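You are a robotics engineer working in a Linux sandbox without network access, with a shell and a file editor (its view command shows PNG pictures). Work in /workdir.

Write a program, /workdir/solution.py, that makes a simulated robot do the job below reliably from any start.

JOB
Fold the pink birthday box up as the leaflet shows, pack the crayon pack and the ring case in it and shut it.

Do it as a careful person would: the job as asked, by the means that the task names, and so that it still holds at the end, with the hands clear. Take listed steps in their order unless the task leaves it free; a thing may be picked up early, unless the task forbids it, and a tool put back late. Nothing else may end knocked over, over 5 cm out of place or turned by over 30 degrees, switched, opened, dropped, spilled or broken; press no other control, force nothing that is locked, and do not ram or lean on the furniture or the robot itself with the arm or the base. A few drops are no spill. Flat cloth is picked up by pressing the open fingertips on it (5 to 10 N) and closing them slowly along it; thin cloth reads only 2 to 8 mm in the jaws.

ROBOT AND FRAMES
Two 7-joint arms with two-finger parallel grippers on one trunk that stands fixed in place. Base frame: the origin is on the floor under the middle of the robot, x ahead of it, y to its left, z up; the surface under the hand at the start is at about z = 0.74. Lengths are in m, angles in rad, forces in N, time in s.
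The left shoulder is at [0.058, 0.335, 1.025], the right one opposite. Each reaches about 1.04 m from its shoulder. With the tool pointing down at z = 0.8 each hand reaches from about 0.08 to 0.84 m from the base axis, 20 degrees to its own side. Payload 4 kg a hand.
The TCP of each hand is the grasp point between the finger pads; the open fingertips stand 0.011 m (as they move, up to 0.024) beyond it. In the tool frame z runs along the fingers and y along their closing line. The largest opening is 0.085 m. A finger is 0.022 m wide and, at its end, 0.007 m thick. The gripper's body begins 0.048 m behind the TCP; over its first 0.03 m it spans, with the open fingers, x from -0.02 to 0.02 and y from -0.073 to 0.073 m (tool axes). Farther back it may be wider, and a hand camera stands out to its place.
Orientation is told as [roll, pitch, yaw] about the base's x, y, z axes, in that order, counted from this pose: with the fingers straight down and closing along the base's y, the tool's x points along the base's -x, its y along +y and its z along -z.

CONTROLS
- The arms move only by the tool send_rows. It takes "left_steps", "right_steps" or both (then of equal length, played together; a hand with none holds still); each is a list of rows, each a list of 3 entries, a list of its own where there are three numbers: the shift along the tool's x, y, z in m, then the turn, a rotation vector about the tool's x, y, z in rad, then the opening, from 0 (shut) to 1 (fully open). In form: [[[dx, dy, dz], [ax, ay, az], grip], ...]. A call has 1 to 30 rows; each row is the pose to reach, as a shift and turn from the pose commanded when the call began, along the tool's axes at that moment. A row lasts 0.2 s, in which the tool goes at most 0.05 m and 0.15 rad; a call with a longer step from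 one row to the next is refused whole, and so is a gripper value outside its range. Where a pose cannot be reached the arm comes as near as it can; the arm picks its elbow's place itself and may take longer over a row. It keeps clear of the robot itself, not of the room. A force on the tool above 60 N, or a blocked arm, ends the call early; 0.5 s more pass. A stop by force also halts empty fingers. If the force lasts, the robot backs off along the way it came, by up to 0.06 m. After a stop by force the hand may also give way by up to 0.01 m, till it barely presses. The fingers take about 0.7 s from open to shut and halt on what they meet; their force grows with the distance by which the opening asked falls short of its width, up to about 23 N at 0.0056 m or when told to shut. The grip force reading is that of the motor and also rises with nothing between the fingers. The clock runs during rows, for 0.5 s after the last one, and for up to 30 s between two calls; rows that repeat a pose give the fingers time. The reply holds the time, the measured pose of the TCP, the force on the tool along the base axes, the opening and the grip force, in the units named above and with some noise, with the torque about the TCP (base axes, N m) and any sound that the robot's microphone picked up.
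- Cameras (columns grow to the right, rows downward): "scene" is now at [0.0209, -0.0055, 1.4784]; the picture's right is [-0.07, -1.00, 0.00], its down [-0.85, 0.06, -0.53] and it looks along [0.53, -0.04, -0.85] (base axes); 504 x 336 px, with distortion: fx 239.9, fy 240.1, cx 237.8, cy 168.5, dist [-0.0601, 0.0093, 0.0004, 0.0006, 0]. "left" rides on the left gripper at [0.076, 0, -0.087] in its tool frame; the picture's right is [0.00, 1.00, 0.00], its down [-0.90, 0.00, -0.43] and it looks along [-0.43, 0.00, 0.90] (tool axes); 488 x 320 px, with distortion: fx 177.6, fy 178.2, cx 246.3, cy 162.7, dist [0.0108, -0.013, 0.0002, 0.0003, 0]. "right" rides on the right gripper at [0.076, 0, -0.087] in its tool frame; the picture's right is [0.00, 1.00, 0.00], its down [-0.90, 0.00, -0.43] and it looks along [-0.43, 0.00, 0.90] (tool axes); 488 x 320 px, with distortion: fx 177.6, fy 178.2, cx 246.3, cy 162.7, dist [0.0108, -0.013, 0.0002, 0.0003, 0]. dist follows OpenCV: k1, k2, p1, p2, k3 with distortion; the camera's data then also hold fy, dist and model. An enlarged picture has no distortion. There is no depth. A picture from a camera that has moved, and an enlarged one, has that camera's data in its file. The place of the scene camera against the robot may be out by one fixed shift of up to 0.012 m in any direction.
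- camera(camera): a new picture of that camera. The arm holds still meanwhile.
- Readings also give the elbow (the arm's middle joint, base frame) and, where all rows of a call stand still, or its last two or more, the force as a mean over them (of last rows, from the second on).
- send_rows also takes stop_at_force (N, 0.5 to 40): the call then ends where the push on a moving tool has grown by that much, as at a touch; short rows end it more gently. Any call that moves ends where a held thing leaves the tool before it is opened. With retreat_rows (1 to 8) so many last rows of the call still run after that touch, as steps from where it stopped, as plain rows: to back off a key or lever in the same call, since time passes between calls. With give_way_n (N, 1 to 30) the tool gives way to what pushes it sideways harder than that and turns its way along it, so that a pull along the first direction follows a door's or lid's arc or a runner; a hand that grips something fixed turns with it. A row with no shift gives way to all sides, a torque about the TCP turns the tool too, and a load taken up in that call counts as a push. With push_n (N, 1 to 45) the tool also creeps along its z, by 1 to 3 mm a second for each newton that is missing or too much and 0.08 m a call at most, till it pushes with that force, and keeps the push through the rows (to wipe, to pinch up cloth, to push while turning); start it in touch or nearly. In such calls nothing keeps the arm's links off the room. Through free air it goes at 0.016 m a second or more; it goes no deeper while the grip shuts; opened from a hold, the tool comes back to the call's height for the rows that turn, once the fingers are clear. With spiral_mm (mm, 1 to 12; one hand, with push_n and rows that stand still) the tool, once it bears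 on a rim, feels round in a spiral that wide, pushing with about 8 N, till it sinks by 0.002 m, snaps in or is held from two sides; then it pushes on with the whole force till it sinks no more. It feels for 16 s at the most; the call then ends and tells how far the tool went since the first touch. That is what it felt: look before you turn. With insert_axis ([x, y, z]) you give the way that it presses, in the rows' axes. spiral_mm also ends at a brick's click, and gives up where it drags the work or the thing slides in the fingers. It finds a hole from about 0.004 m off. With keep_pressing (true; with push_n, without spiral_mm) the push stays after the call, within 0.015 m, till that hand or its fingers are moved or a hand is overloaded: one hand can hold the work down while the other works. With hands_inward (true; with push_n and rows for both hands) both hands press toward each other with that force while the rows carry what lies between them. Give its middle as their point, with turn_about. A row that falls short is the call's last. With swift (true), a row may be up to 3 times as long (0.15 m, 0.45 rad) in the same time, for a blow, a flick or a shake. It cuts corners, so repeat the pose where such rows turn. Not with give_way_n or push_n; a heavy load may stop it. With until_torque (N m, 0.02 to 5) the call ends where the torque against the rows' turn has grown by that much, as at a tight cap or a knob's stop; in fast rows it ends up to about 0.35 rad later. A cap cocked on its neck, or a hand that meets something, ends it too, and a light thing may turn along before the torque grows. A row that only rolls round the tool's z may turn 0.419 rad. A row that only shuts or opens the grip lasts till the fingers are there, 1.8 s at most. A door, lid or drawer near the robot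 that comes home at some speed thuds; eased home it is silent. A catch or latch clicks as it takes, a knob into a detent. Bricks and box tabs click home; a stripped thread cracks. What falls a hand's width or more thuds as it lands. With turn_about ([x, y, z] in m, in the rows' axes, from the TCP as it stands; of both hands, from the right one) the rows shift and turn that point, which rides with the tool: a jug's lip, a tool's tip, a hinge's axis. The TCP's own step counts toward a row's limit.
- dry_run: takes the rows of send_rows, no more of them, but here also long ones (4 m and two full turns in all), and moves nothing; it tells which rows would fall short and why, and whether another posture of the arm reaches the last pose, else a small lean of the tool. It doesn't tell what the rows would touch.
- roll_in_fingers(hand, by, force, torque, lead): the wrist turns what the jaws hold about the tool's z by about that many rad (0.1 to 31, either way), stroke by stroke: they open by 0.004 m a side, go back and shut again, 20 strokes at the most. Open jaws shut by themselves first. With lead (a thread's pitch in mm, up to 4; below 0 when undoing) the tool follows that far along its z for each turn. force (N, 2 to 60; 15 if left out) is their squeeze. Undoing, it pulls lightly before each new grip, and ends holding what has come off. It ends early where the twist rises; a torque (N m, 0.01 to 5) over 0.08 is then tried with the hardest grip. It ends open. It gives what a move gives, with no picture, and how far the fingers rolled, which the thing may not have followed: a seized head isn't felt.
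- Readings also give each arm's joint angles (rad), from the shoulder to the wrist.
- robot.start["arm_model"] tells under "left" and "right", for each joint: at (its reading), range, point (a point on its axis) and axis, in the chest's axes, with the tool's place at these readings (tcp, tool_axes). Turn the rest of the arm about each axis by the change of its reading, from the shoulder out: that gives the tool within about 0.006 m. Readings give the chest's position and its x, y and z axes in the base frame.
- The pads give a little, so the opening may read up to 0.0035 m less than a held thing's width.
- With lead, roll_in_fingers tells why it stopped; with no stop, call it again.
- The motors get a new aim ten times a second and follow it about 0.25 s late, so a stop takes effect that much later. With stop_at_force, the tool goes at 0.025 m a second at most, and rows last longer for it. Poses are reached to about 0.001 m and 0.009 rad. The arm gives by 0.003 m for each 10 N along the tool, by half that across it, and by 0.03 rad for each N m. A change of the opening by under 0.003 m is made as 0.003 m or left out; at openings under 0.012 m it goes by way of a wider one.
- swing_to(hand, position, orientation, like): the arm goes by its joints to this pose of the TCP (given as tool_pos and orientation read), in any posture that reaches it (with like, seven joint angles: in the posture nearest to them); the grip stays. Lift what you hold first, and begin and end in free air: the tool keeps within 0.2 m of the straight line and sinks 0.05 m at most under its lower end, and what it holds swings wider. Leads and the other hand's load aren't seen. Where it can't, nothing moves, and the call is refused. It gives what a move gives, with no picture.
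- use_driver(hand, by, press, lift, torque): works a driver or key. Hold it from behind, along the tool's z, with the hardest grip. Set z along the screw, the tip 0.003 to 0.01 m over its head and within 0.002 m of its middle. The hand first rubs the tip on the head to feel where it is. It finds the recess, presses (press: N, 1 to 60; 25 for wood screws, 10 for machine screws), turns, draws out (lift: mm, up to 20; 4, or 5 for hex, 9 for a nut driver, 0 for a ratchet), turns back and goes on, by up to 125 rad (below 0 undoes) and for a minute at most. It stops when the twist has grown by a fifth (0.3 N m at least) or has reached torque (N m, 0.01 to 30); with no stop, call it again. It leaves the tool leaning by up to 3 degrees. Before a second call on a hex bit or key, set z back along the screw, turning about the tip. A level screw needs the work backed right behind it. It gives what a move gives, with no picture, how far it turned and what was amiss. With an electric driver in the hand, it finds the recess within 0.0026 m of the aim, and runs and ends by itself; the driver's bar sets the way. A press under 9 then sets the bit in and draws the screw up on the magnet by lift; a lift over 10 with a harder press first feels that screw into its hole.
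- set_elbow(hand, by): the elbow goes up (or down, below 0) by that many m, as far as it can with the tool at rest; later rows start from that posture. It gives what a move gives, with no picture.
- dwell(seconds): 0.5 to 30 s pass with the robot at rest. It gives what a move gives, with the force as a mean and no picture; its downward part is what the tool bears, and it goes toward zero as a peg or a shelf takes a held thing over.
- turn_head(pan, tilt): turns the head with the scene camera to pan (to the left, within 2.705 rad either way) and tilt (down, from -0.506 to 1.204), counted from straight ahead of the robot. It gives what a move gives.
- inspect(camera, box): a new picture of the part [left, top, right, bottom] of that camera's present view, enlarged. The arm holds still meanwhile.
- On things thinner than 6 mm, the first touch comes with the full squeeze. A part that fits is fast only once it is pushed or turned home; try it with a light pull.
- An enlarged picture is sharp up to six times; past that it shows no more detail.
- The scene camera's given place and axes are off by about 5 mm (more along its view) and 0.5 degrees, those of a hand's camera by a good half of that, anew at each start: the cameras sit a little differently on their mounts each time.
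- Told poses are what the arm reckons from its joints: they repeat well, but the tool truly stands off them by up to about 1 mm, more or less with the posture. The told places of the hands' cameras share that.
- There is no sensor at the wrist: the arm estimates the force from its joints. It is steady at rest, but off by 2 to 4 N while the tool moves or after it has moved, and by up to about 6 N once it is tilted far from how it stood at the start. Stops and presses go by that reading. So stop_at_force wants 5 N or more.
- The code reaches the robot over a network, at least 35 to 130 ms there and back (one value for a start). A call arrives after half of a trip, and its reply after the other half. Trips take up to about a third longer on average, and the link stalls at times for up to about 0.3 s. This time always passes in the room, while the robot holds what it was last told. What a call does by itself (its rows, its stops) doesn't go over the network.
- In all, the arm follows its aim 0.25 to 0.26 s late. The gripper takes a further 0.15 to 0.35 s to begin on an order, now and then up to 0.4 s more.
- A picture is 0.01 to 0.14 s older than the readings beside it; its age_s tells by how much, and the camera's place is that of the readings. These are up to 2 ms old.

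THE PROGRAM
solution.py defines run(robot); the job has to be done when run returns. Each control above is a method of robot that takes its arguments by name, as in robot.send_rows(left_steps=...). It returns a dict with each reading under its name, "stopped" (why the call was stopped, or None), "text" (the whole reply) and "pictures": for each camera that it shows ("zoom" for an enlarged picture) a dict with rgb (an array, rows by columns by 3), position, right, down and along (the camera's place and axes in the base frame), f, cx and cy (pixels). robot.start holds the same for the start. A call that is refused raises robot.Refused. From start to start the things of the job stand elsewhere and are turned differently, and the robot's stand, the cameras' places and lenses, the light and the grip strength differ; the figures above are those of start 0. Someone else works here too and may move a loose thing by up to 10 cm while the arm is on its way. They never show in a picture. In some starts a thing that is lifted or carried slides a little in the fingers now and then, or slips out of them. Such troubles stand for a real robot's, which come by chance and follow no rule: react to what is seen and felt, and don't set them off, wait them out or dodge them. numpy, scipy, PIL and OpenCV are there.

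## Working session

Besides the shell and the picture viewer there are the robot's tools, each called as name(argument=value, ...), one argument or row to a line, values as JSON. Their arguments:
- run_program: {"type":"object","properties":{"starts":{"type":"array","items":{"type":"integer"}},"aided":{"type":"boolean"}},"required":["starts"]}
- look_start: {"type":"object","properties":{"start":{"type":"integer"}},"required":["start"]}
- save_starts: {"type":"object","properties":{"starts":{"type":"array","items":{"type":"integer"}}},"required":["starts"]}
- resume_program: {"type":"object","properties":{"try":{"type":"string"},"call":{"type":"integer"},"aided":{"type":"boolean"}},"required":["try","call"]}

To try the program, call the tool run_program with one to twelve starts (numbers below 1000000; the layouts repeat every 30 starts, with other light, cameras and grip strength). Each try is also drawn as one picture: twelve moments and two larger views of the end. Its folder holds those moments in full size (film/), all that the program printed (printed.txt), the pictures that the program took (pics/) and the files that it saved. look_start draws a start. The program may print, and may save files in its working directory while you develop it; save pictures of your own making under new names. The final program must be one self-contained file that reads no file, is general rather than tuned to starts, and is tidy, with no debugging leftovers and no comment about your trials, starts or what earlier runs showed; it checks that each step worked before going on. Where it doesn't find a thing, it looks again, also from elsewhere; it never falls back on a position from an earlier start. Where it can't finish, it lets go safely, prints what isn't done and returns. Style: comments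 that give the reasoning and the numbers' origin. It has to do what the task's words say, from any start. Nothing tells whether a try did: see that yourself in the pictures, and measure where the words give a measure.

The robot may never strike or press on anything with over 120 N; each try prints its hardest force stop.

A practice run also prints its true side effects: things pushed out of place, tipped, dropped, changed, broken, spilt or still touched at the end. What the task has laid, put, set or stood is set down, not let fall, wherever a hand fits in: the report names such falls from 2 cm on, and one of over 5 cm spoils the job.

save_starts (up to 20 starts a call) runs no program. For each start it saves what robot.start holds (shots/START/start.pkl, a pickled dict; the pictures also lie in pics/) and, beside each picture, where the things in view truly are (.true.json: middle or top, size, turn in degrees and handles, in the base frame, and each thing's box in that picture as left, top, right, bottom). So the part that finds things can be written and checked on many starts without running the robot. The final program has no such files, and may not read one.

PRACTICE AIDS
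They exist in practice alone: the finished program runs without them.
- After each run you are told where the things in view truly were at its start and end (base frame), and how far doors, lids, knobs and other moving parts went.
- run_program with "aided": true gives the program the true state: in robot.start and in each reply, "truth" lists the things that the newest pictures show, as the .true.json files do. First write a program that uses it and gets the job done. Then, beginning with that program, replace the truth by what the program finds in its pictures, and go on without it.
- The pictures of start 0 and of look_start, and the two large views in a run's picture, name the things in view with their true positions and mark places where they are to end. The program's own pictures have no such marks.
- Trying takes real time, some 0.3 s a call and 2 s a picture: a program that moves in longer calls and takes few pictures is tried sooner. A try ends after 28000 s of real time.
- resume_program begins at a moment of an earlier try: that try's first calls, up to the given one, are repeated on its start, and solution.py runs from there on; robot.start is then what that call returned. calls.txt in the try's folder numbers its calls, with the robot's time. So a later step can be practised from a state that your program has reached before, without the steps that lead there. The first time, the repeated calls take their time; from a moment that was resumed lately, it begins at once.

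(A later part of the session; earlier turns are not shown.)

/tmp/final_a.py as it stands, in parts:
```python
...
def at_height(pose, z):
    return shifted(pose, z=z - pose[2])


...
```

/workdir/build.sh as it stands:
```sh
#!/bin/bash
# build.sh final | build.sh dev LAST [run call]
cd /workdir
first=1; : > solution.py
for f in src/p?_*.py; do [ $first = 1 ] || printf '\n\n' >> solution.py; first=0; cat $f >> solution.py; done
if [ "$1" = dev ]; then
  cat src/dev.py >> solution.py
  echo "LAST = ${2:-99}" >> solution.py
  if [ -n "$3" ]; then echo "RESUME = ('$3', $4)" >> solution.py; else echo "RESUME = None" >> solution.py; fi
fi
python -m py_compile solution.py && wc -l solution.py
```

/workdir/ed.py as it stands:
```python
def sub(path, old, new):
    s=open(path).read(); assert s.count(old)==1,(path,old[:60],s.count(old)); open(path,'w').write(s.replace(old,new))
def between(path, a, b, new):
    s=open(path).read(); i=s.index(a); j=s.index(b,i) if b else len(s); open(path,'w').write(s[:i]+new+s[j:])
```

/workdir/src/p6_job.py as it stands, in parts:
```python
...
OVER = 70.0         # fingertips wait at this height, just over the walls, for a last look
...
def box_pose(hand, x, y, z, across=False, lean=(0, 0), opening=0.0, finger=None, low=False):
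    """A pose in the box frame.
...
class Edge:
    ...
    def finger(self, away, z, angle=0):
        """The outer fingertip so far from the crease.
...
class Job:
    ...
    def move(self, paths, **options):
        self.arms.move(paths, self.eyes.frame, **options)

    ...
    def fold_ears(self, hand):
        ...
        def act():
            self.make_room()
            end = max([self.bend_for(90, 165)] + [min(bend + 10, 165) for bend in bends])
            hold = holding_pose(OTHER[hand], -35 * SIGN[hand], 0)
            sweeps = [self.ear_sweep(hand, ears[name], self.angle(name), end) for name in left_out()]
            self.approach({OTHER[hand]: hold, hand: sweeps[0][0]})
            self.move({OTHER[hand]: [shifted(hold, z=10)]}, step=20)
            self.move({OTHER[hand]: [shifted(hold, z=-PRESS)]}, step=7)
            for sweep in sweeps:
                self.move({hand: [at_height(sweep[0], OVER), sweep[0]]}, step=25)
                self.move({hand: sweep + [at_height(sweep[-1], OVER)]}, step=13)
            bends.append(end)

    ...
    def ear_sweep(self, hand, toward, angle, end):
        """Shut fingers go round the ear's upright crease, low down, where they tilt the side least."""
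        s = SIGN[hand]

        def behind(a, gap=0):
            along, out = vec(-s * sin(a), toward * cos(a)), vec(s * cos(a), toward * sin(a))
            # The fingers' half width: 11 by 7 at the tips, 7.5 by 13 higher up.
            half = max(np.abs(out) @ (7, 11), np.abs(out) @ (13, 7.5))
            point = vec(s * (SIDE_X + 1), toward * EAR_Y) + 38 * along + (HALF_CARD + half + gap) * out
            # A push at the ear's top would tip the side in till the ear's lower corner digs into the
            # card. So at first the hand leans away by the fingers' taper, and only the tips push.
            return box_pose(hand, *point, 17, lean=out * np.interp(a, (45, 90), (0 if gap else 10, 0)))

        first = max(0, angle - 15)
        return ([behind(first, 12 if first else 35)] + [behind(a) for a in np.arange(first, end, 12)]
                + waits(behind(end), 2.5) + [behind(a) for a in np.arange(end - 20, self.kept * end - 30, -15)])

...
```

resume_program(
  try="080_start215",
  call=119,
  aided=true,
)

```text
start 215: the program ran to its end; ended at 238 s after 35 calls; force stops 0; side effects: party box is still touched; party box left front ear is still touched; party box does not stay where it was left; picture: runs/081_start215/film.png
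truly, at the start (base frame, m): pink birthday box middle [0.44, -0.054, 0.741], turned -68.0 degrees; crayon pack middle [0.525, -0.266, 0.748], turned -120.0 degrees; pink birthday box inside top [0.442, -0.053, 0.743], turned -68.0 degrees; ring case middle [0.602, 0.186, 0.753], turned -164.0 degrees; pink birthday box left back ear middle [0.485, 0.08, 0.741], turned to 0.0 degrees (shut 90.0, open 0.0); pink birthday box right side middle [0.481, -0.153, 0.741], turned to -0.0 degrees (shut 90.0, open 0.0); pink birthday box left side middle [0.4, 0.046, 0.741], turned to -0.0 degrees (shut 90.0, open 0.0); pink birthday box right back ear middle [0.566, -0.118, 0.741], turned to 0.0 degrees (shut 90.0, open 0.0); pink birthday box left lid wing middle [0.573, 0.104, 0.741], turned to 0.0 degrees (shut 90.0, open 0.0); pink birthday box right front ear middle [0.395, -0.188, 0.741], turned to -0.0 degrees (shut 90.0, open 0.0); pink birthday box back wall middle [0.526, -0.019, 0.741], turned to -0.0 degrees (shut 90.0, open 0.0); pink birthday box left front ear middle [0.314, 0.01, 0.741], turned to -0.0 degrees (shut 90.0, open 0.0); pink birthday box lid middle [0.606, 0.014, 0.741], turned to -0.0 degrees (shut 90.0, open 0.0); pink birthday box right lid wing middle [0.645, -0.073, 0.741], turned to 0.0 degrees (shut 90.0, open 0.0); pink birthday box front wall middle [0.355, -0.089, 0.741], turned to -0.0 degrees (shut 90.0, open 0.0); pink birthday box wall top middle [0.328, -0.099, 0.741], turned to -0.0 degrees (shut 90.0, open 0.0)
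truly, at the end (base frame, m): pink birthday box middle [0.413, -0.005, 0.744], turned -120.0 degrees; crayon pack middle [0.525, -0.266, 0.748], turned -120.0 degrees; pink birthday box inside top [0.415, -0.006, 0.745], turned -120.0 degrees; ring case middle [0.602, 0.186, 0.753], turned -164.0 degrees; pink birthday box left front ear middle [0.368, 0.091, 0.768], turned to 29.2 degrees (shut 90.0, open 0.0); pink birthday box right side middle [0.372, -0.078, 0.769], turned to 84.9 degrees (shut 90.0, open 0.0); pink birthday box front wall middle [0.334, 0.041, 0.744], turned to -7.9 degrees (shut 90.0, open 0.0); pink birthday box wall top middle [0.309, 0.056, 0.741], turned to 6.5 degrees (shut 90.0, open 0.0); pink birthday box inner wall middle [0.285, 0.07, 0.742], turned to 0.0 degrees (shut 90.0, open 0.0); pink birthday box right front ear middle [0.289, -0.041, 0.772], turned to -20.3 degrees (shut 90.0, open 0.0); pink birthday box left side middle [0.452, 0.058, 0.769], turned to 106.5 degrees (shut 90.0, open 0.0); pink birthday box back wall middle [0.493, -0.052, 0.741], turned to 2.3 degrees (shut 90.0, open 0.0); pink birthday box right back ear middle [0.444, -0.132, 0.765], turned to -20.3 degrees (shut 90.0, open 0.0); pink birthday box left back ear middle [0.533, 0.017, 0.766], turned to -11.1 degrees (shut 90.0, open 0.0); pink birthday box lid middle [0.568, -0.096, 0.742], turned to -0.1 degrees (shut 90.0, open 0.0); pink birthday box right lid wing middle [0.522, -0.18, 0.742], turned to 0.0 degrees (shut 90.0, open 0.0)
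truly, parts that move: pink birthday box left back ear turns from 90 (shut) to 0 (open) degrees: 0 at the start, -27.9 to 0 on the way, -11.1 at the end; pink birthday box right side turns from 90 (shut) to 0 (open) degrees: -0 at the start, -0 to 151.6 on the way, 84.9 at the end; pink birthday box left side turns from 90 (shut) to 0 (open) degrees: -0 at the start, -0 to 146.9 on the way, 106.5 at the end; pink birthday box right back ear turns from 90 (shut) to 0 (open) degrees: 0 at the start, -46.8 to 0.1 on the way, -20.3 at the end; pink birthday box left lid wing turns from 90 (shut) to 0 (open) degrees: 0 at the start, 0 to 0 on the way, -0 at the end; pink birthday box right front ear turns from 90 (shut) to 0 (open) degrees: -0 at the start, -46.9 to 0.5 on the way, -20.3 at the end; pink birthday box back wall turns from 90 (shut) to 0 (open) degrees: -0 at the start, -0.5 to 3 on the way, 2.3 at the end; pink birthday box left front ear turns from 90 (shut) to 0 (open) degrees: -0 at the start, -27.9 to 29.2 on the way, 29.2 at the end
start side 82 ear -11 fw 0 box [0. 0. 0.] Fl [-0.  0.  0.] Fr [-1.  1. -0.]
0 side 82 ear 1 fw 0 box [0. 1. 0.] Fl [-1.  0.  1.] Fr [ 5. -1. 25.]
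12 side 85 ear 11 fw 0 box [0. 1. 0.] Fl [-1. -1. -0.] Fr [ 5. -1. 24.]
24 side 92 ear 18 fw 0 box [0. 1. 0.] Fl [-0. -0. -0.] Fr [ 6. -1. 26.]
36 side 94 ear 26 fw -0 box [0. 1. 0.] Fl [-6.  0. -1.] Fr [ 5. -1. 24.]
48 side 100 ear 26 fw -3 box [0. 0. 0.] Fl [-15.  -6.   2.] Fr [ 7. -1. 28.]
60 side 106 ear 27 fw -7 box [ 1. -1.  1.] Fl [-20. -13.  11.] Fr [ 9.  2. 31.]
72 side 111 ear 28 fw -10 box [ 2. -3.  1.] Fl [-23. -22.  13.] Fr [12.  5. 33.]
84 side 111 ear 28 fw -10 box [ 4. -5.  1.] Fl [-20. -25.  18.] Fr [13.  6. 30.]
96 side 110 ear 29 fw -10 box [ 6. -7.  0.] Fl [-17. -29.  19.] Fr [14. 10. 32.]
108 side 109 ear 29 fw -9 box [ 8. -9.  0.] Fl [-18. -29.  17.] Fr [14. 12. 31.]
120 side 107 ear 29 fw -8 box [ 12. -14.  -2.] Fl [-16. -28.  15.] Fr [12. 12. 29.]
```

```bash
cd /workdir && python - <<'E'
from ed import between
import re
p='src/p6_job.py'
s=open(p).read()
a=s.index("            # A push at the ear's top would"); b=s.index("        first = max(0, angle - 15)")
s=s[:a]+'''            # The ear clings to the finger. Held at one height, it would tip the side in and dig its
            # lower corner into the next crease, at about 25 degrees; so the finger rises till past there.
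            return box_pose(hand, *point, np.interp(a, (0, 36), (12, 17)))

'''+s[b:]
open(p,'w').write(s)
E
./build.sh dev 13 && cat src/eartest.py >> solution.py
```

```text
1806 solution.py
```

resume_program(
  try="080_start215",
  call=119,
  aided=true,
)

```text
start 215: the program ran to its end; ended at 238 s after 35 calls; force stops 0; side effects: party box is still touched; party box left front ear is still touched; picture: runs/082_start215/film.png
truly, at the start (base frame, m): pink birthday box middle [0.44, -0.054, 0.741], turned -68.0 degrees; crayon pack middle [0.525, -0.266, 0.748], turned -120.0 degrees; pink birthday box inside top [0.442, -0.053, 0.743], turned -68.0 degrees; ring case middle [0.602, 0.186, 0.753], turned -164.0 degrees; pink birthday box left back ear middle [0.485, 0.08, 0.741], turned to 0.0 degrees (shut 90.0, open 0.0); pink birthday box right side middle [0.481, -0.153, 0.741], turned to -0.0 degrees (shut 90.0, open 0.0); pink birthday box left side middle [0.4, 0.046, 0.741], turned to -0.0 degrees (shut 90.0, open 0.0); pink birthday box right back ear middle [0.566, -0.118, 0.741], turned to 0.0 degrees (shut 90.0, open 0.0); pink birthday box left lid wing middle [0.573, 0.104, 0.741], turned to 0.0 degrees (shut 90.0, open 0.0); pink birthday box right front ear middle [0.395, -0.188, 0.741], turned to -0.0 degrees (shut 90.0, open 0.0); pink birthday box back wall middle [0.526, -0.019, 0.741], turned to -0.0 degrees (shut 90.0, open 0.0); pink birthday box left front ear middle [0.314, 0.01, 0.741], turned to -0.0 degrees (shut 90.0, open 0.0); pink birthday box lid middle [0.606, 0.014, 0.741], turned to -0.0 degrees (shut 90.0, open 0.0); pink birthday box right lid wing middle [0.645, -0.073, 0.741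], turned to 0.0 degrees (shut 90.0, open 0.0); pink birthday box front wall middle [0.355, -0.089, 0.741], turned to -0.0 degrees (shut 90.0, open 0.0); pink birthday box wall top middle [0.328, -0.099, 0.741], turned to -0.0 degrees (shut 90.0, open 0.0)
truly, at the end (base frame, m): pink birthday box middle [0.401, 0.01, 0.741], turned -118.0 degrees; crayon pack middle [0.525, -0.266, 0.748], turned -120.0 degrees; pink birthday box inside top [0.403, 0.009, 0.743], turned -118.0 degrees; ring case middle [0.602, 0.186, 0.753], turned -164.0 degrees; pink birthday box left front ear middle [0.385, 0.084, 0.769], turned to 119.3 degrees (shut 90.0, open 0.0); pink birthday box right side middle [0.362, -0.064, 0.767], turned to 84.9 degrees (shut 90.0, open 0.0); pink birthday box front wall middle [0.32, 0.053, 0.742], turned to 0.0 degrees (shut 90.0, open 0.0); pink birthday box left side middle [0.441, 0.083, 0.767], turned to 86.1 degrees (shut 90.0, open 0.0); pink birthday box wall top middle [0.294, 0.067, 0.742], turned to 0.2 degrees (shut 90.0, open 0.0); pink birthday box right back ear middle [0.437, -0.115, 0.766], turned to -20.3 degrees (shut 90.0, open 0.0); pink birthday box right front ear middle [0.277, -0.03, 0.766], turned to -20.3 degrees (shut 90.0, open 0.0); pink birthday box back wall middle [0.483, -0.034, 0.741], turned to 0.1 degrees (shut 90.0, open 0.0); pink birthday box inner wall middle [0.269, 0.08, 0.742], turned to 0.0 degrees (shut 90.0, open 0.0); pink birthday box left back ear middle [0.524, 0.045, 0.767], turned to -11.1 degrees (shut 90.0, open 0.0); pink birthday box lid middle [0.56, -0.075, 0.742], turned to -0.0 degrees (shut 90.0, open 0.0); pink birthday box right lid wing middle [0.517, -0.161, 0.742], turned to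 0.0 degrees (shut 90.0, open 0.0)
truly, parts that move: pink birthday box left back ear turns from 90 (shut) to 0 (open) degrees: 0 at the start, -11.1 to 0 on the way, -11.1 at the end; pink birthday box right side turns from 90 (shut) to 0 (open) degrees: -0 at the start, -0 to 84.9 on the way, 84.9 at the end; pink birthday box left side turns from 90 (shut) to 0 (open) degrees: -0 at the start, -0 to 93.1 on the way, 86.1 at the end; pink birthday box right back ear turns from 90 (shut) to 0 (open) degrees: 0 at the start, -20.3 to 0 on the way, -20.3 at the end; pink birthday box left lid wing turns from 90 (shut) to 0 (open) degrees: 0 at the start, 0 to 0 on the way, 0 at the end; pink birthday box right front ear turns from 90 (shut) to 0 (open) degrees: -0 at the start, -20.3 to -0 on the way, -20.3 at the end; pink birthday box back wall turns from 90 (shut) to 0 (open) degrees: -0 at the start, -0 to 0.1 on the way, 0.1 at the end; pink birthday box left front ear turns from 90 (shut) to 0 (open) degrees: -0 at the start, -11.1 to 119.3 on the way, 119.3 at the end
start side 82 ear -11 fw 0 box [0. 0. 0.] Fl [-0.  0.  0.] Fr [-1.  1. -0.]
0 side 90 ear 1 fw 0 box [0. 1. 0.] Fl [-2. -0.  1.] Fr [ 6. -1. 25.]
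12 side 93 ear 8 fw 0 box [0. 1. 0.] Fl [-1.  0. -0.] Fr [ 6. -1. 25.]
24 side 93 ear 21 fw 0 box [0. 1. 0.] Fl [-2. -1. -2.] Fr [ 6. -1. 25.]
36 side 93 ear 34 fw 0 box [0. 1. 0.] Fl [-1. -1. -2.] Fr [ 6. -1. 25.]
48 side 92 ear 47 fw -0 box [0. 1. 0.] Fl [-2. -2. -0.] Fr [ 6. -1. 25.]
60 side 91 ear 60 fw -0 box [0. 1. 0.] Fl [-1. -1.  0.] Fr [ 6. -1. 25.]
72 side 90 ear 73 fw -0 box [0. 1. 0.] Fl [ 0. -1.  0.] Fr [ 6. -1. 25.]
84 side 89 ear 86 fw -0 box [0. 1. 0.] Fl [ 0. -1.  0.] Fr [ 6. -1. 25.]
96 side 89 ear 98 fw 0 box [0. 1. 0.] Fl [-2. -2.  0.] Fr [ 6. -1. 25.]
108 side 88 ear 108 fw 0 box [0. 1. 0.] Fl [ 1. -1.  0.] Fr [ 6. -1. 25.]
120 side 86 ear 119 fw 0 box [0. 1. 0.] Fl [ 0. -1.  0.] Fr [ 6. -1. 25.]
```

```bash
cd /workdir && python - <<'E'
p='src/p6_job.py'
s=open(p).read()
a=s.index("            # The ear clings to the finger."); b=s.index("        first = max(0, angle - 15)")
s=s[:a]+'''            # If the side tips in, the ear's lower corner catches in the crease that it crosses at 25
            # degrees. So at first the hand leans away by the fingers' taper, and lifts the ear a little.
            return box_pose(hand, *point, np.interp(a, (0, 36), (12, 17)),
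                            lean=out * np.interp(a, (45, 90), (0 if gap else 10, 0)))

'''+s[b:]
open(p,'w').write(s)
E
./build.sh dev 13 && cat src/eartest.py >> solution.py
```

```text
1807 solution.py
```

resume_program(
  try="080_start215",
  call=119,
  aided=true,
)

```text
start 215: the program ran to its end; ended at 238 s after 35 calls; force stops 0; side effects: party box is still touched; party box left front ear is still touched; picture: runs/083_start215/film.png
truly, at the start (base frame, m): pink birthday box middle [0.44, -0.054, 0.741], turned -68.0 degrees; crayon pack middle [0.525, -0.266, 0.748], turned -120.0 degrees; pink birthday box inside top [0.442, -0.053, 0.743], turned -68.0 degrees; ring case middle [0.602, 0.186, 0.753], turned -164.0 degrees; pink birthday box left back ear middle [0.485, 0.08, 0.741], turned to 0.0 degrees (shut 90.0, open 0.0); pink birthday box right side middle [0.481, -0.153, 0.741], turned to -0.0 degrees (shut 90.0, open 0.0); pink birthday box left side middle [0.4, 0.046, 0.741], turned to -0.0 degrees (shut 90.0, open 0.0); pink birthday box right back ear middle [0.566, -0.118, 0.741], turned to 0.0 degrees (shut 90.0, open 0.0); pink birthday box left lid wing middle [0.573, 0.104, 0.741], turned to 0.0 degrees (shut 90.0, open 0.0); pink birthday box right front ear middle [0.395, -0.188, 0.741], turned to -0.0 degrees (shut 90.0, open 0.0); pink birthday box back wall middle [0.526, -0.019, 0.741], turned to -0.0 degrees (shut 90.0, open 0.0); pink birthday box left front ear middle [0.314, 0.01, 0.741], turned to -0.0 degrees (shut 90.0, open 0.0); pink birthday box lid middle [0.606, 0.014, 0.741], turned to -0.0 degrees (shut 90.0, open 0.0); pink birthday box right lid wing middle [0.645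, -0.073, 0.741], turned to 0.0 degrees (shut 90.0, open 0.0); pink birthday box front wall middle [0.355, -0.089, 0.741], turned to -0.0 degrees (shut 90.0, open 0.0); pink birthday box wall top middle [0.328, -0.099, 0.741], turned to -0.0 degrees (shut 90.0, open 0.0)
truly, at the end (base frame, m): pink birthday box middle [0.401, 0.01, 0.741], turned -118.0 degrees; crayon pack middle [0.525, -0.266, 0.748], turned -120.0 degrees; pink birthday box inside top [0.403, 0.009, 0.743], turned -118.0 degrees; ring case middle [0.602, 0.186, 0.753], turned -164.0 degrees; pink birthday box left front ear middle [0.385, 0.084, 0.769], turned to 118.8 degrees (shut 90.0, open 0.0); pink birthday box right side middle [0.362, -0.064, 0.767], turned to 84.9 degrees (shut 90.0, open 0.0); pink birthday box front wall middle [0.32, 0.053, 0.742], turned to 0.0 degrees (shut 90.0, open 0.0); pink birthday box left side middle [0.441, 0.083, 0.767], turned to 86.2 degrees (shut 90.0, open 0.0); pink birthday box wall top middle [0.294, 0.067, 0.742], turned to 0.1 degrees (shut 90.0, open 0.0); pink birthday box right back ear middle [0.437, -0.115, 0.766], turned to -20.3 degrees (shut 90.0, open 0.0); pink birthday box right front ear middle [0.277, -0.03, 0.766], turned to -20.3 degrees (shut 90.0, open 0.0); pink birthday box back wall middle [0.483, -0.034, 0.741], turned to 0.1 degrees (shut 90.0, open 0.0); pink birthday box inner wall middle [0.269, 0.08, 0.742], turned to 0.0 degrees (shut 90.0, open 0.0); pink birthday box left back ear middle [0.524, 0.045, 0.767], turned to -11.1 degrees (shut 90.0, open 0.0); pink birthday box lid middle [0.56, -0.075, 0.742], turned to -0.0 degrees (shut 90.0, open 0.0); pink birthday box right lid wing middle [0.517, -0.161, 0.742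], turned to 0.0 degrees (shut 90.0, open 0.0)
truly, parts that move: pink birthday box left back ear turns from 90 (shut) to 0 (open) degrees: 0 at the start, -11.1 to 0 on the way, -11.1 at the end; pink birthday box right side turns from 90 (shut) to 0 (open) degrees: -0 at the start, -0 to 84.9 on the way, 84.9 at the end; pink birthday box left side turns from 90 (shut) to 0 (open) degrees: -0 at the start, -0 to 92.7 on the way, 86.2 at the end; pink birthday box right back ear turns from 90 (shut) to 0 (open) degrees: 0 at the start, -20.3 to 0 on the way, -20.3 at the end; pink birthday box left lid wing turns from 90 (shut) to 0 (open) degrees: 0 at the start, 0 to 0 on the way, 0 at the end; pink birthday box right front ear turns from 90 (shut) to 0 (open) degrees: -0 at the start, -20.3 to -0 on the way, -20.3 at the end; pink birthday box back wall turns from 90 (shut) to 0 (open) degrees: -0 at the start, -0 to 0.1 on the way, 0.1 at the end; pink birthday box left front ear turns from 90 (shut) to 0 (open) degrees: -0 at the start, -11.1 to 118.8 on the way, 118.8 at the end
start side 82 ear -11 fw 0 box [0. 0. 0.] Fl [-0.  0.  0.] Fr [-1.  1. -0.]
0 side 83 ear 0 fw 0 box [0. 1. 0.] Fl [-1.  0.  0.] Fr [ 6. -1. 25.]
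12 side 84 ear 10 fw 0 box [0. 1. 0.] Fl [-1. -0. -1.] Fr [ 6. -1. 24.]
24 side 90 ear 20 fw 0 box [0. 1. 0.] Fl [-0. -0. -0.] Fr [ 6. -1. 25.]
36 side 92 ear 30 fw 0 box [0. 1. 0.] Fl [-2. -1. -1.] Fr [ 6. -1. 24.]
48 side 93 ear 43 fw -0 box [0. 1. 0.] Fl [-1. -1. -1.] Fr [ 5. -1. 23.]
60 side 92 ear 58 fw -0 box [0. 1. 0.] Fl [-1. -1.  1.] Fr [ 5. -1. 23.]
72 side 91 ear 72 fw -0 box [0. 1. 0.] Fl [-1. -2.  0.] Fr [ 5. -1. 24.]
84 side 90 ear 85 fw -0 box [0. 1. 0.] Fl [-1. -0.  0.] Fr [ 5. -1. 24.]
96 side 89 ear 97 fw -0 box [0. 1. 0.] Fl [ 0. -2.  1.] Fr [ 5. -1. 24.]
108 side 88 ear 108 fw 0 box [0. 1. 0.] Fl [-1. -3.  2.] Fr [ 5. -1. 24.]
120 side 86 ear 119 fw 0 box [0. 1. 0.] Fl [ 2. -2.  1.] Fr [ 5. -1. 24.]
```

```bash
cd /workdir && python - <<'E'
from ed import sub
p='src/p6_job.py'
sub(p,"np.interp(a, (0, 36), (12, 17))","np.interp(a, (0, 48), (11, 17))")
sub(p,'''                self.move({hand: sweep + [at_height(sweep[-1], OVER)]}, step=13)
''','''                # An ear takes some 3 N; one that is caught would drag the box from about 20 N on.
                self.move({hand: sweep + [at_height(sweep[-1], OVER)]}, step=13, stop_at_force=15)
''')
E
./build.sh final && cp solution.py /tmp/final_c.py && diff /tmp/final_a.py solution.py
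```

```text
1706 solution.py
1363c1363,1364
<                 self.move({hand: sweep + [at_height(sweep[-1], OVER)]}, step=13)
---
>                 # An ear takes some 3 N; one that is caught would drag the box from about 20 N on.
>                 self.move({hand: sweep + [at_height(sweep[-1], OVER)]}, step=13, stop_at_force=15)
1376,1377c1377,1381
<             return box_pose(hand, *vec(s * (SIDE_X + 1), toward * EAR_Y) + 38 * along + (HALF_CARD + half + gap) * out,
<                             17)
---
>             point = vec(s * (SIDE_X + 1), toward * EAR_Y) + 38 * along + (HALF_CARD + half + gap) * out
>             # If the side tips in, the ear's lower corner catches in the crease that it crosses at 25
>             # degrees. So at first the hand leans away by the fingers' taper, and lifts the ear a little.
>             return box_pose(hand, *point, np.interp(a, (0, 48), (11, 17)),
>                             lean=out * np.interp(a, (45, 90), (0 if gap else 10, 0)))
```

run_program(
  starts=[239,243,245,223,224,225],
)

```text
start 239: the program ran to its end; ended at 618 s after 305 calls; force stops 0; side effects: none; picture: runs/084_start239/film.png
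truly, at the start (base frame, m): pink birthday box middle [0.498, 0.043, 0.741], turned -66.0 degrees; crayon pack middle [0.39, -0.185, 0.748], turned 52.0 degrees; pink birthday box inside top [0.499, 0.044, 0.743], turned -66.0 degrees; ring case middle [0.499, 0.258, 0.753], turned -83.0 degrees; pink birthday box right front ear middle [0.457, -0.093, 0.741], turned to -0.0 degrees (shut 90.0, open 0.0); pink birthday box right side middle [0.542, -0.055, 0.741], turned to -0.0 degrees (shut 90.0, open 0.0); pink birthday box left back ear middle [0.537, 0.178, 0.741], turned to 0.0 degrees (shut 90.0, open 0.0); pink birthday box right back ear middle [0.625, -0.017, 0.741], turned to 0.0 degrees (shut 90.0, open 0.0); pink birthday box front wall middle [0.414, 0.005, 0.741], turned to -0.0 degrees (shut 90.0, open 0.0); pink birthday box wall top middle [0.387, -0.007, 0.741], turned to -0.0 degrees (shut 90.0, open 0.0); pink birthday box left side middle [0.453, 0.141, 0.741], turned to -0.0 degrees (shut 90.0, open 0.0); pink birthday box inner wall middle [0.361, -0.019, 0.741], turned to -0.0 degrees (shut 90.0, open 0.0); pink birthday box left lid wing middle [0.624, 0.206, 0.741], turned to 0.0 degrees (shut 90.0, open 0.0); pink birthday box left front ear middle [0.369, 0.102, 0.741], turned to -0.0 degrees (shut 90.0, open 0.0); pink birthday box back wall middle [0.582, 0.081, 0.741], turned to -0.0 degrees (shut 90.0, open 0.0); pink birthday box lid middle [0.661, 0.117, 0.741], turned to -0.0 degrees (shut 90.0, open 0.0)
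truly, at the end (base frame, m): pink birthday box middle [0.452, 0.034, 0.741], turned -119.0 degrees; crayon pack middle [0.446, 0.008, 0.751], turned -29.0 degrees; pink birthday box inside top [0.454, 0.033, 0.743], turned -119.0 degrees; ring case middle [0.473, 0.063, 0.756], turned -29.0 degrees; pink birthday box left side middle [0.492, 0.106, 0.767], turned to 89.3 degrees (shut 90.0, open 0.0); pink birthday box left lid wing middle [0.49, 0.098, 0.773], turned to 98.9 degrees (shut 90.0, open 0.0); pink birthday box wall top middle [0.397, 0.065, 0.793], turned to 78.5 degrees (shut 90.0, open 0.0); pink birthday box front wall middle [0.394, 0.066, 0.767], turned to 89.6 degrees (shut 90.0, open 0.0); pink birthday box inner wall middle [0.4, 0.063, 0.769], turned to 100.5 degrees (shut 90.0, open 0.0); pink birthday box lid flap middle [0.403, 0.061, 0.769], turned to 89.0 degrees (shut 90.0, open 0.0); pink birthday box lid middle [0.457, 0.032, 0.791], turned to 91.2 degrees (shut 90.0, open 0.0); pink birthday box right side middle [0.413, -0.037, 0.767], turned to 89.3 degrees (shut 90.0, open 0.0); pink birthday box right lid wing middle [0.417, -0.034, 0.772], turned to 90.4 degrees (shut 90.0, open 0.0); pink birthday box right back ear middle [0.482, -0.043, 0.767], turned to 89.6 degrees (shut 90.0, open 0.0); pink birthday box left back ear middle [0.533, 0.05, 0.767], turned to 89.6 degrees (shut 90.0, open 0.0); pink birthday box back wall middle [0.511, 0.002, 0.767], turned to 89.8 degrees (shut 90.0, open 0.0)
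truly, parts that move: pink birthday box right front ear turns from 90 (shut) to 0 (open) degrees: -0 at the start, -37.8 to 145.9 on the way, 89.6 at the end; pink birthday box right side turns from 90 (shut) to 0 (open) degrees: -0 at the start, -0 to 149.3 on the way, 89.3 at the end; pink birthday box left back ear turns from 90 (shut) to 0 (open) degrees: 0 at the start, -28.6 to 147.2 on the way, 89.6 at the end; pink birthday box right back ear turns from 90 (shut) to 0 (open) degrees: 0 at the start, -37.7 to 147.7 on the way, 89.6 at the end; pink birthday box front wall turns from 90 (shut) to 0 (open) degrees: -0 at the start, -2.6 to 90.6 on the way, 89.6 at the end; pink birthday box wall top turns from 90 (shut) to 0 (open) degrees: -0 at the start, -0 to 80.1 on the way, 78.5 at the end; pink birthday box left side turns from 90 (shut) to 0 (open) degrees: -0 at the start, -0 to 147.2 on the way, 89.3 at the end; pink birthday box inner wall turns from 90 (shut) to 0 (open) degrees: -0 at the start, -1.2 to 127.7 on the way, 100.5 at the end
The box is folded, packed and shut.

start 243: the program ran to its end; ended at 702 s after 361 calls; force stops 0; side effects: none; picture: runs/084_start243/film.png
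truly, at the start (base frame, m): pink birthday box middle [0.486, -0.108, 0.741], turned -126.0 degrees; crayon pack middle [0.583, -0.314, 0.751], turned -54.0 degrees; pink birthday box inside top [0.488, -0.109, 0.743], turned -126.0 degrees; ring case middle [0.697, 0.009, 0.753], turned 78.0 degrees; drawing board case middle [0.657, 0.61, 0.75], turned -90.0 degrees; pink birthday box right lid wing middle [0.578, -0.292, 0.741], turned to -0.0 degrees (shut 90.0, open 0.0); pink birthday box right back ear middle [0.498, -0.248, 0.742], turned to 0.0 degrees (shut 90.0, open 0.0); drawing stylus middle [0.608, 0.83, 0.761], turned -90.0 degrees; screen frame middle [0.7, 0.395, 0.748], turned -10.0 degrees; pink birthday box lid flap middle [0.699, -0.261, 0.741], turned to 0.0 degrees (shut 90.0, open 0.0); pink birthday box lid middle [0.632, -0.212, 0.741], turned to 0.0 degrees (shut 90.0, open 0.0); pink birthday box right side middle [0.424, -0.195, 0.742], turned to 0.0 degrees (shut 90.0, open 0.0); eraser bar middle [0.68, 0.83, 0.768], turned 0.0 degrees; pink birthday box back wall middle [0.561, -0.162, 0.741], turned to -0.0 degrees (shut 90.0, open 0.0); parts rest middle [0.7, 0.83, 0.75], turned -90.0 degrees
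truly, at the end (base frame, m): pink birthday box middle [0.403, -0.011, 0.741], turned -118.0 degrees; crayon pack middle [0.393, -0.04, 0.751], turned -28.0 degrees; ring case middle [0.421, 0.015, 0.756], turned 153.0 degrees; pink birthday box right back ear middle [0.434, -0.088, 0.767], turned to 89.6 degrees (shut 90.0, open 0.0); pink birthday box right lid wing middle [0.369, -0.081, 0.773], turned to 88.9 degrees (shut 90.0, open 0.0); pink birthday box right side middle [0.365, -0.083, 0.767], turned to 89.2 degrees (shut 90.0, open 0.0); screen frame middle [0.7, 0.395, 0.748], turned -10.0 degrees; pink birthday box left side middle [0.442, 0.061, 0.767], turned to 89.2 degrees (shut 90.0, open 0.0); pink birthday box left lid wing middle [0.44, 0.053, 0.773], turned to 98.7 degrees (shut 90.0, open 0.0); pink birthday box back wall middle [0.462, -0.042, 0.767], turned to 89.4 degrees (shut 90.0, open 0.0); pink birthday box wall top middle [0.347, 0.019, 0.793], turned to 78.4 degrees (shut 90.0, open 0.0); pink birthday box lid middle [0.408, -0.014, 0.792], turned to 91.1 degrees (shut 90.0, open 0.0); pink birthday box front wall middle [0.344, 0.02, 0.767], turned to 89.6 degrees (shut 90.0, open 0.0); pink birthday box inner wall middle [0.351, 0.017, 0.769], turned to 100.6 degrees (shut 90.0, open 0.0); pink birthday box lid flap middle [0.354, 0.015, 0.771], turned to 89.0 degrees (shut 90.0, open 0.0); drawing board case middle [0.657, 0.61, 0.75], turned -90.0 degrees
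truly, parts that move: pink birthday box right lid wing turns from 90 (shut) to 0 (open) degrees: -0 at the start, -0 to 172 on the way, 88.9 at the end; pink birthday box right back ear turns from 90 (shut) to 0 (open) degrees: 0 at the start, -27.9 to 149.4 on the way, 89.6 at the end; pink birthday box lid flap turns from 90 (shut) to 0 (open) degrees: 0 at the start, 0 to 98.8 on the way, 89 at the end; pink birthday box lid turns from 90 (shut) to 0 (open) degrees: 0 at the start, -0.1 to 91.1 on the way, 91.1 at the end; pink birthday box right side turns from 90 (shut) to 0 (open) degrees: 0 at the start, 0 to 146.9 on the way, 89.2 at the end; pink birthday box back wall turns from 90 (shut) to 0 (open) degrees: -0 at the start, -0.3 to 90.5 on the way, 89.4 at the end; pink birthday box left front ear turns from 90 (shut) to 0 (open) degrees: 0 at the start, -52.5 to 142.9 on the way, 89.6 at the end; pink birthday box inner wall turns from 90 (shut) to 0 (open) degrees: 0 at the start, -1.9 to 130.2 on the way, 100.6 at the end
Trying again: the fingers did not close on the inner wall.
The box is folded, packed and shut.

start 245: the program ran to its end; ended at 667 s after 329 calls; force stops 0; side effects: none; picture: runs/084_start245/film.png
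truly, at the start (base frame, m): pink birthday box middle [0.44, -0.054, 0.741], turned -68.0 degrees; crayon pack middle [0.525, -0.266, 0.748], turned -120.0 degrees; pink birthday box inside top [0.442, -0.053, 0.743], turned -68.0 degrees; ring case middle [0.602, 0.185, 0.753], turned -164.0 degrees; pink birthday box left lid wing middle [0.573, 0.104, 0.741], turned to 0.0 degrees (shut 90.0, open 0.0); pink birthday box left back ear middle [0.485, 0.08, 0.741], turned to 0.0 degrees (shut 90.0, open 0.0); pink birthday box right side middle [0.481, -0.153, 0.741], turned to -0.0 degrees (shut 90.0, open 0.0); pink birthday box right front ear middle [0.395, -0.188, 0.741], turned to -0.0 degrees (shut 90.0, open 0.0); pink birthday box lid middle [0.606, 0.014, 0.741], turned to -0.0 degrees (shut 90.0, open 0.0); pink birthday box back wall middle [0.526, -0.019, 0.741], turned to -0.0 degrees (shut 90.0, open 0.0); pink birthday box left side middle [0.4, 0.045, 0.741], turned to -0.0 degrees (shut 90.0, open 0.0); pink birthday box right back ear middle [0.566, -0.118, 0.741], turned to 0.0 degrees (shut 90.0, open 0.0); pink birthday box lid flap middle [0.683, 0.045, 0.741], turned to 0.0 degrees (shut 90.0, open 0.0); pink birthday box front wall middle [0.355, -0.089, 0.741], turned to -0.0 degrees (shut 90.0, open 0.0); pink birthday box wall top middle [0.328, -0.1, 0.741], turned to -0.0 degrees (shut 90.0, open 0.0); pink birthday box inner wall middle [0.302, -0.11, 0.741], turned to -0.0 degrees (shut 90.0, open 0.0)
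truly, at the end (base frame, m): pink birthday box middle [0.407, 0.01, 0.741], turned -119.0 degrees; crayon pack middle [0.399, -0.016, 0.751], turned 151.0 degrees; ring case middle [0.428, 0.04, 0.756], turned -119.0 degrees; screen frame middle [0.65, 0.445, 0.748], turned -10.0 degrees; pink birthday box left side middle [0.447, 0.082, 0.767], turned to 89.4 degrees (shut 90.0, open 0.0); pink birthday box left lid wing middle [0.447, 0.073, 0.773], turned to 98.1 degrees (shut 90.0, open 0.0); pink birthday box right back ear middle [0.437, -0.067, 0.767], turned to 89.7 degrees (shut 90.0, open 0.0); pink birthday box right lid wing middle [0.374, -0.06, 0.773], turned to 90.2 degrees (shut 90.0, open 0.0); pink birthday box right side middle [0.368, -0.062, 0.767], turned to 89.4 degrees (shut 90.0, open 0.0); pink birthday box wall top middle [0.352, 0.041, 0.793], turned to 78.4 degrees (shut 90.0, open 0.0); pink birthday box front wall middle [0.349, 0.042, 0.767], turned to 89.6 degrees (shut 90.0, open 0.0); pink birthday box inner wall middle [0.355, 0.039, 0.769], turned to 100.6 degrees (shut 90.0, open 0.0); pink birthday box lid flap middle [0.359, 0.037, 0.77], turned to 86.6 degrees (shut 90.0, open 0.0); pink birthday box back wall middle [0.467, -0.023, 0.767], turned to 87.6 degrees (shut 90.0, open 0.0); pink birthday box lid middle [0.413, 0.007, 0.792], turned to 93.2 degrees (shut 90.0, open 0.0); pink birthday box left back ear middle [0.488, 0.026, 0.767], turned to 89.6 degrees (shut 90.0, open 0.0)
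truly, parts that move: pink birthday box left lid wing turns from 90 (shut) to 0 (open) degrees: 0 at the start, 0 to 172 on the way, 98.1 at the end; pink birthday box left back ear turns from 90 (shut) to 0 (open) degrees: 0 at the start, -34.5 to 146.2 on the way, 89.6 at the end; pink birthday box right side turns from 90 (shut) to 0 (open) degrees: -0 at the start, -0 to 149.6 on the way, 89.4 at the end; pink birthday box right front ear turns from 90 (shut) to 0 (open) degrees: -0 at the start, -39.1 to 146.6 on the way, 89.6 at the end; pink birthday box lid turns from 90 (shut) to 0 (open) degrees: -0 at the start, -0.5 to 93.2 on the way, 93.2 at the end; pink birthday box back wall turns from 90 (shut) to 0 (open) degrees: -0 at the start, -0.6 to 90.5 on the way, 87.6 at the end; pink birthday box left side turns from 90 (shut) to 0 (open) degrees: -0 at the start, -0 to 148.6 on the way, 89.4 at the end; pink birthday box right back ear turns from 90 (shut) to 0 (open) degrees: 0 at the start, -39 to 149 on the way, 89.7 at the end
The box is folded, packed and shut.

start 223: the program ran to its end; ended at 707 s after 353 calls; force stops 0; side effects: none; picture: runs/084_start223/film.png
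truly, at the start (base frame, m): pink birthday box middle [0.477, -0.067, 0.741], turned -71.0 degrees; crayon pack middle [0.502, -0.287, 0.748], turned 161.0 degrees; pink birthday box inside top [0.479, -0.066, 0.743], turned -71.0 degrees; ring case middle [0.454, 0.177, 0.753], turned -45.0 degrees; pink birthday box right front ear middle [0.423, -0.198, 0.741], turned to -0.0 degrees (shut 90.0, open 0.0); pink birthday box left side middle [0.443, 0.035, 0.741], turned to -0.0 degrees (shut 90.0, open 0.0); pink birthday box left back ear middle [0.53, 0.064, 0.741], turned to 0.0 degrees (shut 90.0, open 0.0); pink birthday box right side middle [0.511, -0.169, 0.741], turned to -0.0 degrees (shut 90.0, open 0.0); pink birthday box left front ear middle [0.355, 0.005, 0.741], turned to -0.0 degrees (shut 90.0, open 0.0); pink birthday box left lid wing middle [0.619, 0.082, 0.741], turned to 0.0 degrees (shut 90.0, open 0.0); pink birthday box back wall middle [0.565, -0.038, 0.741], turned to -0.0 degrees (shut 90.0, open 0.0); pink birthday box front wall middle [0.39, -0.096, 0.741], turned to -0.0 degrees (shut 90.0, open 0.0); pink birthday box wall top middle [0.362, -0.105, 0.741], turned to -0.0 degrees (shut 90.0, open 0.0); pink birthday box inner wall middle [0.335, -0.114, 0.741], turned to -0.0 degrees (shut 90.0, open 0.0); pink birthday box right back ear middle [0.598, -0.139, 0.741], turned to 0.0 degrees (shut 90.0, open 0.0); pink birthday box lid middle [0.647, -0.01, 0.741], turned to -0.0 degrees (shut 90.0, open 0.0)
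truly, at the end (base frame, m): pink birthday box middle [0.411, 0.012, 0.741], turned -118.0 degrees; crayon pack middle [0.404, -0.013, 0.751], turned 152.0 degrees; pink birthday box inside top [0.413, 0.011, 0.743], turned -118.0 degrees; ring case middle [0.434, 0.04, 0.756], turned 61.0 degrees; pink birthday box left side middle [0.45, 0.084, 0.767], turned to 89.4 degrees (shut 90.0, open 0.0); pink birthday box left lid wing middle [0.45, 0.076, 0.772], turned to 95.9 degrees (shut 90.0, open 0.0); pink birthday box right back ear middle [0.442, -0.065, 0.767], turned to 89.5 degrees (shut 90.0, open 0.0); pink birthday box right lid wing middle [0.378, -0.058, 0.772], turned to 90.3 degrees (shut 90.0, open 0.0); pink birthday box right side middle [0.373, -0.06, 0.767], turned to 89.4 degrees (shut 90.0, open 0.0); screen frame middle [0.7, 0.445, 0.748], turned -10.0 degrees; pink birthday box wall top middle [0.355, 0.042, 0.793], turned to 78.1 degrees (shut 90.0, open 0.0); pink birthday box front wall middle [0.353, 0.043, 0.767], turned to 89.6 degrees (shut 90.0, open 0.0); pink birthday box inner wall middle [0.359, 0.04, 0.769], turned to 100.9 degrees (shut 90.0, open 0.0); pink birthday box lid flap middle [0.362, 0.038, 0.769], turned to 87.4 degrees (shut 90.0, open 0.0); pink birthday box lid middle [0.417, 0.009, 0.791], turned to 92.6 degrees (shut 90.0, open 0.0); pink birthday box left back ear middle [0.492, 0.028, 0.767], turned to 89.5 degrees (shut 90.0, open 0.0)
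truly, parts that move: pink birthday box right front ear turns from 90 (shut) to 0 (open) degrees: -0 at the start, -46.2 to 144.9 on the way, 89.6 at the end; pink birthday box left side turns from 90 (shut) to 0 (open) degrees: -0 at the start, -0 to 148.2 on the way, 89.4 at the end; pink birthday box left back ear turns from 90 (shut) to 0 (open) degrees: 0 at the start, -33.1 to 143.6 on the way, 89.5 at the end; pink birthday box right side turns from 90 (shut) to 0 (open) degrees: -0 at the start, -0 to 151.4 on the way, 89.4 at the end; pink birthday box left front ear turns from 90 (shut) to 0 (open) degrees: -0 at the start, -33.2 to 147.2 on the way, 89.6 at the end; pink birthday box left lid wing turns from 90 (shut) to 0 (open) degrees: 0 at the start, 0 to 168 on the way, 95.9 at the end; pink birthday box back wall turns from 90 (shut) to 0 (open) degrees: -0 at the start, -0.3 to 90.5 on the way, 88.6 at the end; pink birthday box front wall turns from 90 (shut) to 0 (open) degrees: -0 at the start, -2.6 to 90.6 on the way, 89.6 at the end
The box is folded, packed and shut.

start 224: the program ran to its end; ended at 615 s after 307 calls; force stops 0; side effects: none; picture: runs/084_start224/film.png
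truly, at the start (base frame, m): pink birthday box middle [0.54, -0.032, 0.742], turned -97.0 degrees; crayon pack middle [0.529, -0.276, 0.748], turned 137.0 degrees; pink birthday box inside top [0.542, -0.032, 0.743], turned -97.0 degrees; ring case middle [0.647, 0.158, 0.753], turned 134.0 degrees; pink birthday box right side middle [0.528, -0.139, 0.742], turned to -0.0 degrees (shut 90.0, open 0.0); pink birthday box right front ear middle [0.436, -0.128, 0.742], turned to -0.0 degrees (shut 90.0, open 0.0); pink birthday box left front ear middle [0.46, 0.085, 0.742], turned to -0.0 degrees (shut 90.0, open 0.0); pink birthday box left side middle [0.552, 0.074, 0.742], turned to -0.0 degrees (shut 90.0, open 0.0); pink birthday box right back ear middle [0.619, -0.149, 0.742], turned to -0.0 degrees (shut 90.0, open 0.0); pink birthday box left back ear middle [0.644, 0.064, 0.742], turned to -0.0 degrees (shut 90.0, open 0.0); pink birthday box front wall middle [0.448, -0.021, 0.742], turned to -0.1 degrees (shut 90.0, open 0.0); pink birthday box wall top middle [0.42, -0.018, 0.742], turned to -0.0 degrees (shut 90.0, open 0.0); pink birthday box right lid wing middle [0.71, -0.148, 0.742], turned to -0.0 degrees (shut 90.0, open 0.0); pink birthday box inner wall middle [0.391, -0.015, 0.742], turned to 0.0 degrees (shut 90.0, open 0.0); pink birthday box back wall middle [0.632, -0.043, 0.742], turned to -0.0 degrees (shut 90.0, open 0.0); pink birthday box left lid wing middle [0.732, 0.042, 0.742], turned to -0.0 degrees (shut 90.0, open 0.0)
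truly, at the end (base frame, m): pink birthday box middle [0.43, 0.01, 0.741], turned -118.0 degrees; crayon pack middle [0.421, -0.015, 0.751], turned 152.0 degrees; pink birthday box inside top [0.432, 0.009, 0.743], turned -118.0 degrees; ring case middle [0.452, 0.039, 0.756], turned -117.0 degrees; pink birthday box left side middle [0.469, 0.082, 0.767], turned to 89.5 degrees (shut 90.0, open 0.0); pink birthday box left lid wing middle [0.469, 0.074, 0.772], turned to 98.4 degrees (shut 90.0, open 0.0); pink birthday box right lid wing middle [0.398, -0.06, 0.772], turned to 90.0 degrees (shut 90.0, open 0.0); pink birthday box right side middle [0.392, -0.062, 0.767], turned to 89.5 degrees (shut 90.0, open 0.0); pink birthday box right back ear middle [0.461, -0.066, 0.767], turned to 89.7 degrees (shut 90.0, open 0.0); pink birthday box wall top middle [0.374, 0.04, 0.793], turned to 79.8 degrees (shut 90.0, open 0.0); pink birthday box front wall middle [0.371, 0.042, 0.767], turned to 89.5 degrees (shut 90.0, open 0.0); pink birthday box inner wall middle [0.377, 0.038, 0.769], turned to 99.3 degrees (shut 90.0, open 0.0); pink birthday box lid flap middle [0.381, 0.036, 0.769], turned to 86.2 degrees (shut 90.0, open 0.0); pink birthday box lid middle [0.436, 0.007, 0.791], turned to 93.6 degrees (shut 90.0, open 0.0); pink birthday box left back ear middle [0.511, 0.027, 0.767], turned to 89.6 degrees (shut 90.0, open 0.0); pink birthday box back wall middle [0.49, -0.022, 0.767], turned to 87.6 degrees (shut 90.0, open 0.0)
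truly, parts that move: pink birthday box right side turns from 90 (shut) to 0 (open) degrees: -0 at the start, -0 to 148.7 on the way, 89.5 at the end; pink birthday box right front ear turns from 90 (shut) to 0 (open) degrees: -0 at the start, -35.2 to 148.6 on the way, 89.6 at the end; pink birthday box left front ear turns from 90 (shut) to 0 (open) degrees: -0 at the start, -41.1 to 146.9 on the way, 89.6 at the end; pink birthday box left side turns from 90 (shut) to 0 (open) degrees: -0 at the start, -0 to 150.1 on the way, 89.5 at the end; pink birthday box right back ear turns from 90 (shut) to 0 (open) degrees: -0 at the start, -35.2 to 148.1 on the way, 89.7 at the end; pink birthday box left back ear turns from 90 (shut) to 0 (open) degrees: -0 at the start, -41 to 145.4 on the way, 89.6 at the end; pink birthday box front wall turns from 90 (shut) to 0 (open) degrees: -0.1 at the start, -3.2 to 90.6 on the way, 89.5 at the end; pink birthday box wall top turns from 90 (shut) to 0 (open) degrees: -0 at the start, -0.2 to 80.6 on the way, 79.8 at the end
The box is folded, packed and shut.

start 225: the program ran to its end; ended at 678 s after 334 calls; force stops 0; side effects: none; picture: runs/084_start225/film.png
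truly, at the start (base frame, m): pink birthday box middle [0.403, -0.077, 0.742], turned -120.0 degrees; crayon pack middle [0.473, -0.331, 0.748], turned -56.0 degrees; pink birthday box inside top [0.405, -0.078, 0.743], turned -120.0 degrees; ring case middle [0.607, 0.026, 0.753], turned -43.0 degrees; pink birthday box right lid wing middle [0.513, -0.252, 0.742], turned to -0.0 degrees (shut 90.0, open 0.0); pink birthday box right back ear middle [0.429, -0.216, 0.742], turned to -0.0 degrees (shut 90.0, open 0.0); pink birthday box lid middle [0.558, -0.167, 0.742], turned to 0.1 degrees (shut 90.0, open 0.0); pink birthday box lid flap middle [0.63, -0.208, 0.742], turned to -0.0 degrees (shut 90.0, open 0.0); pink birthday box left side middle [0.457, 0.015, 0.742], turned to -0.0 degrees (shut 90.0, open 0.0); pink birthday box back wall middle [0.483, -0.124, 0.742], turned to -0.0 degrees (shut 90.0, open 0.0); pink birthday box left front ear middle [0.377, 0.061, 0.742], turned to -0.0 degrees (shut 90.0, open 0.0); pink birthday box right side middle [0.349, -0.17, 0.742], turned to -0.0 degrees (shut 90.0, open 0.0); pink birthday box left back ear middle [0.536, -0.031, 0.742], turned to -0.0 degrees (shut 90.0, open 0.0); pink birthday box front wall middle [0.323, -0.031, 0.742], turned to -0.1 degrees (shut 90.0, open 0.0); pink birthday box left lid wing middle [0.609, -0.086, 0.742], turned to -0.0 degrees (shut 90.0, open 0.0); pink birthday box wall top middle [0.298, -0.017, 0.742], turned to -0.0 degrees (shut 90.0, open 0.0)
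truly, at the end (base frame, m): pink birthday box middle [0.404, 0.013, 0.741], turned -118.0 degrees; crayon pack middle [0.397, -0.013, 0.751], turned -29.0 degrees; pink birthday box inside top [0.406, 0.013, 0.743], turned -118.0 degrees; ring case middle [0.423, 0.043, 0.756], turned 62.0 degrees; screen frame middle [0.65, 0.395, 0.748], turned -10.0 degrees; pink birthday box left side middle [0.443, 0.086, 0.767], turned to 89.4 degrees (shut 90.0, open 0.0); pink birthday box left lid wing middle [0.443, 0.077, 0.773], turned to 98.6 degrees (shut 90.0, open 0.0); pink birthday box right back ear middle [0.435, -0.063, 0.767], turned to 89.5 degrees (shut 90.0, open 0.0); pink birthday box right lid wing middle [0.372, -0.056, 0.772], turned to 90.2 degrees (shut 90.0, open 0.0); pink birthday box right side middle [0.366, -0.059, 0.767], turned to 89.4 degrees (shut 90.0, open 0.0); pink birthday box wall top middle [0.348, 0.043, 0.793], turned to 81.0 degrees (shut 90.0, open 0.0); drawing board case middle [0.607, 0.61, 0.75], turned -90.0 degrees; pink birthday box front wall middle [0.345, 0.045, 0.767], turned to 89.5 degrees (shut 90.0, open 0.0); pink birthday box inner wall middle [0.352, 0.041, 0.768], turned to 98.1 degrees (shut 90.0, open 0.0); pink birthday box lid flap middle [0.355, 0.039, 0.769], turned to 87.0 degrees (shut 90.0, open 0.0); pink birthday box left back ear middle [0.485, 0.031, 0.767], turned to 89.5 degrees (shut 90.0, open 0.0)
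truly, parts that move: pink birthday box right lid wing turns from 90 (shut) to 0 (open) degrees: -0 at the start, -0 to 169.6 on the way, 90.2 at the end; pink birthday box right back ear turns from 90 (shut) to 0 (open) degrees: -0 at the start, -42.5 to 148.4 on the way, 89.5 at the end; pink birthday box lid turns from 90 (shut) to 0 (open) degrees: 0.1 at the start, -0.1 to 92.9 on the way, 92.9 at the end; pink birthday box lid flap turns from 90 (shut) to 0 (open) degrees: -0 at the start, -0 to 99.3 on the way, 87 at the end; pink birthday box left side turns from 90 (shut) to 0 (open) degrees: -0 at the start, -0 to 150.1 on the way, 89.4 at the end; pink birthday box back wall turns from 90 (shut) to 0 (open) degrees: -0 at the start, -0.5 to 90.5 on the way, 88.2 at the end; pink birthday box left front ear turns from 90 (shut) to 0 (open) degrees: -0 at the start, -41.2 to 146.6 on the way, 89.6 at the end; pink birthday box right side turns from 90 (shut) to 0 (open) degrees: -0 at the start, -0 to 150.5 on the way, 89.4 at the end
Trying again: the fingers did not close on the inner wall.
The box is folded, packed and shut.
```

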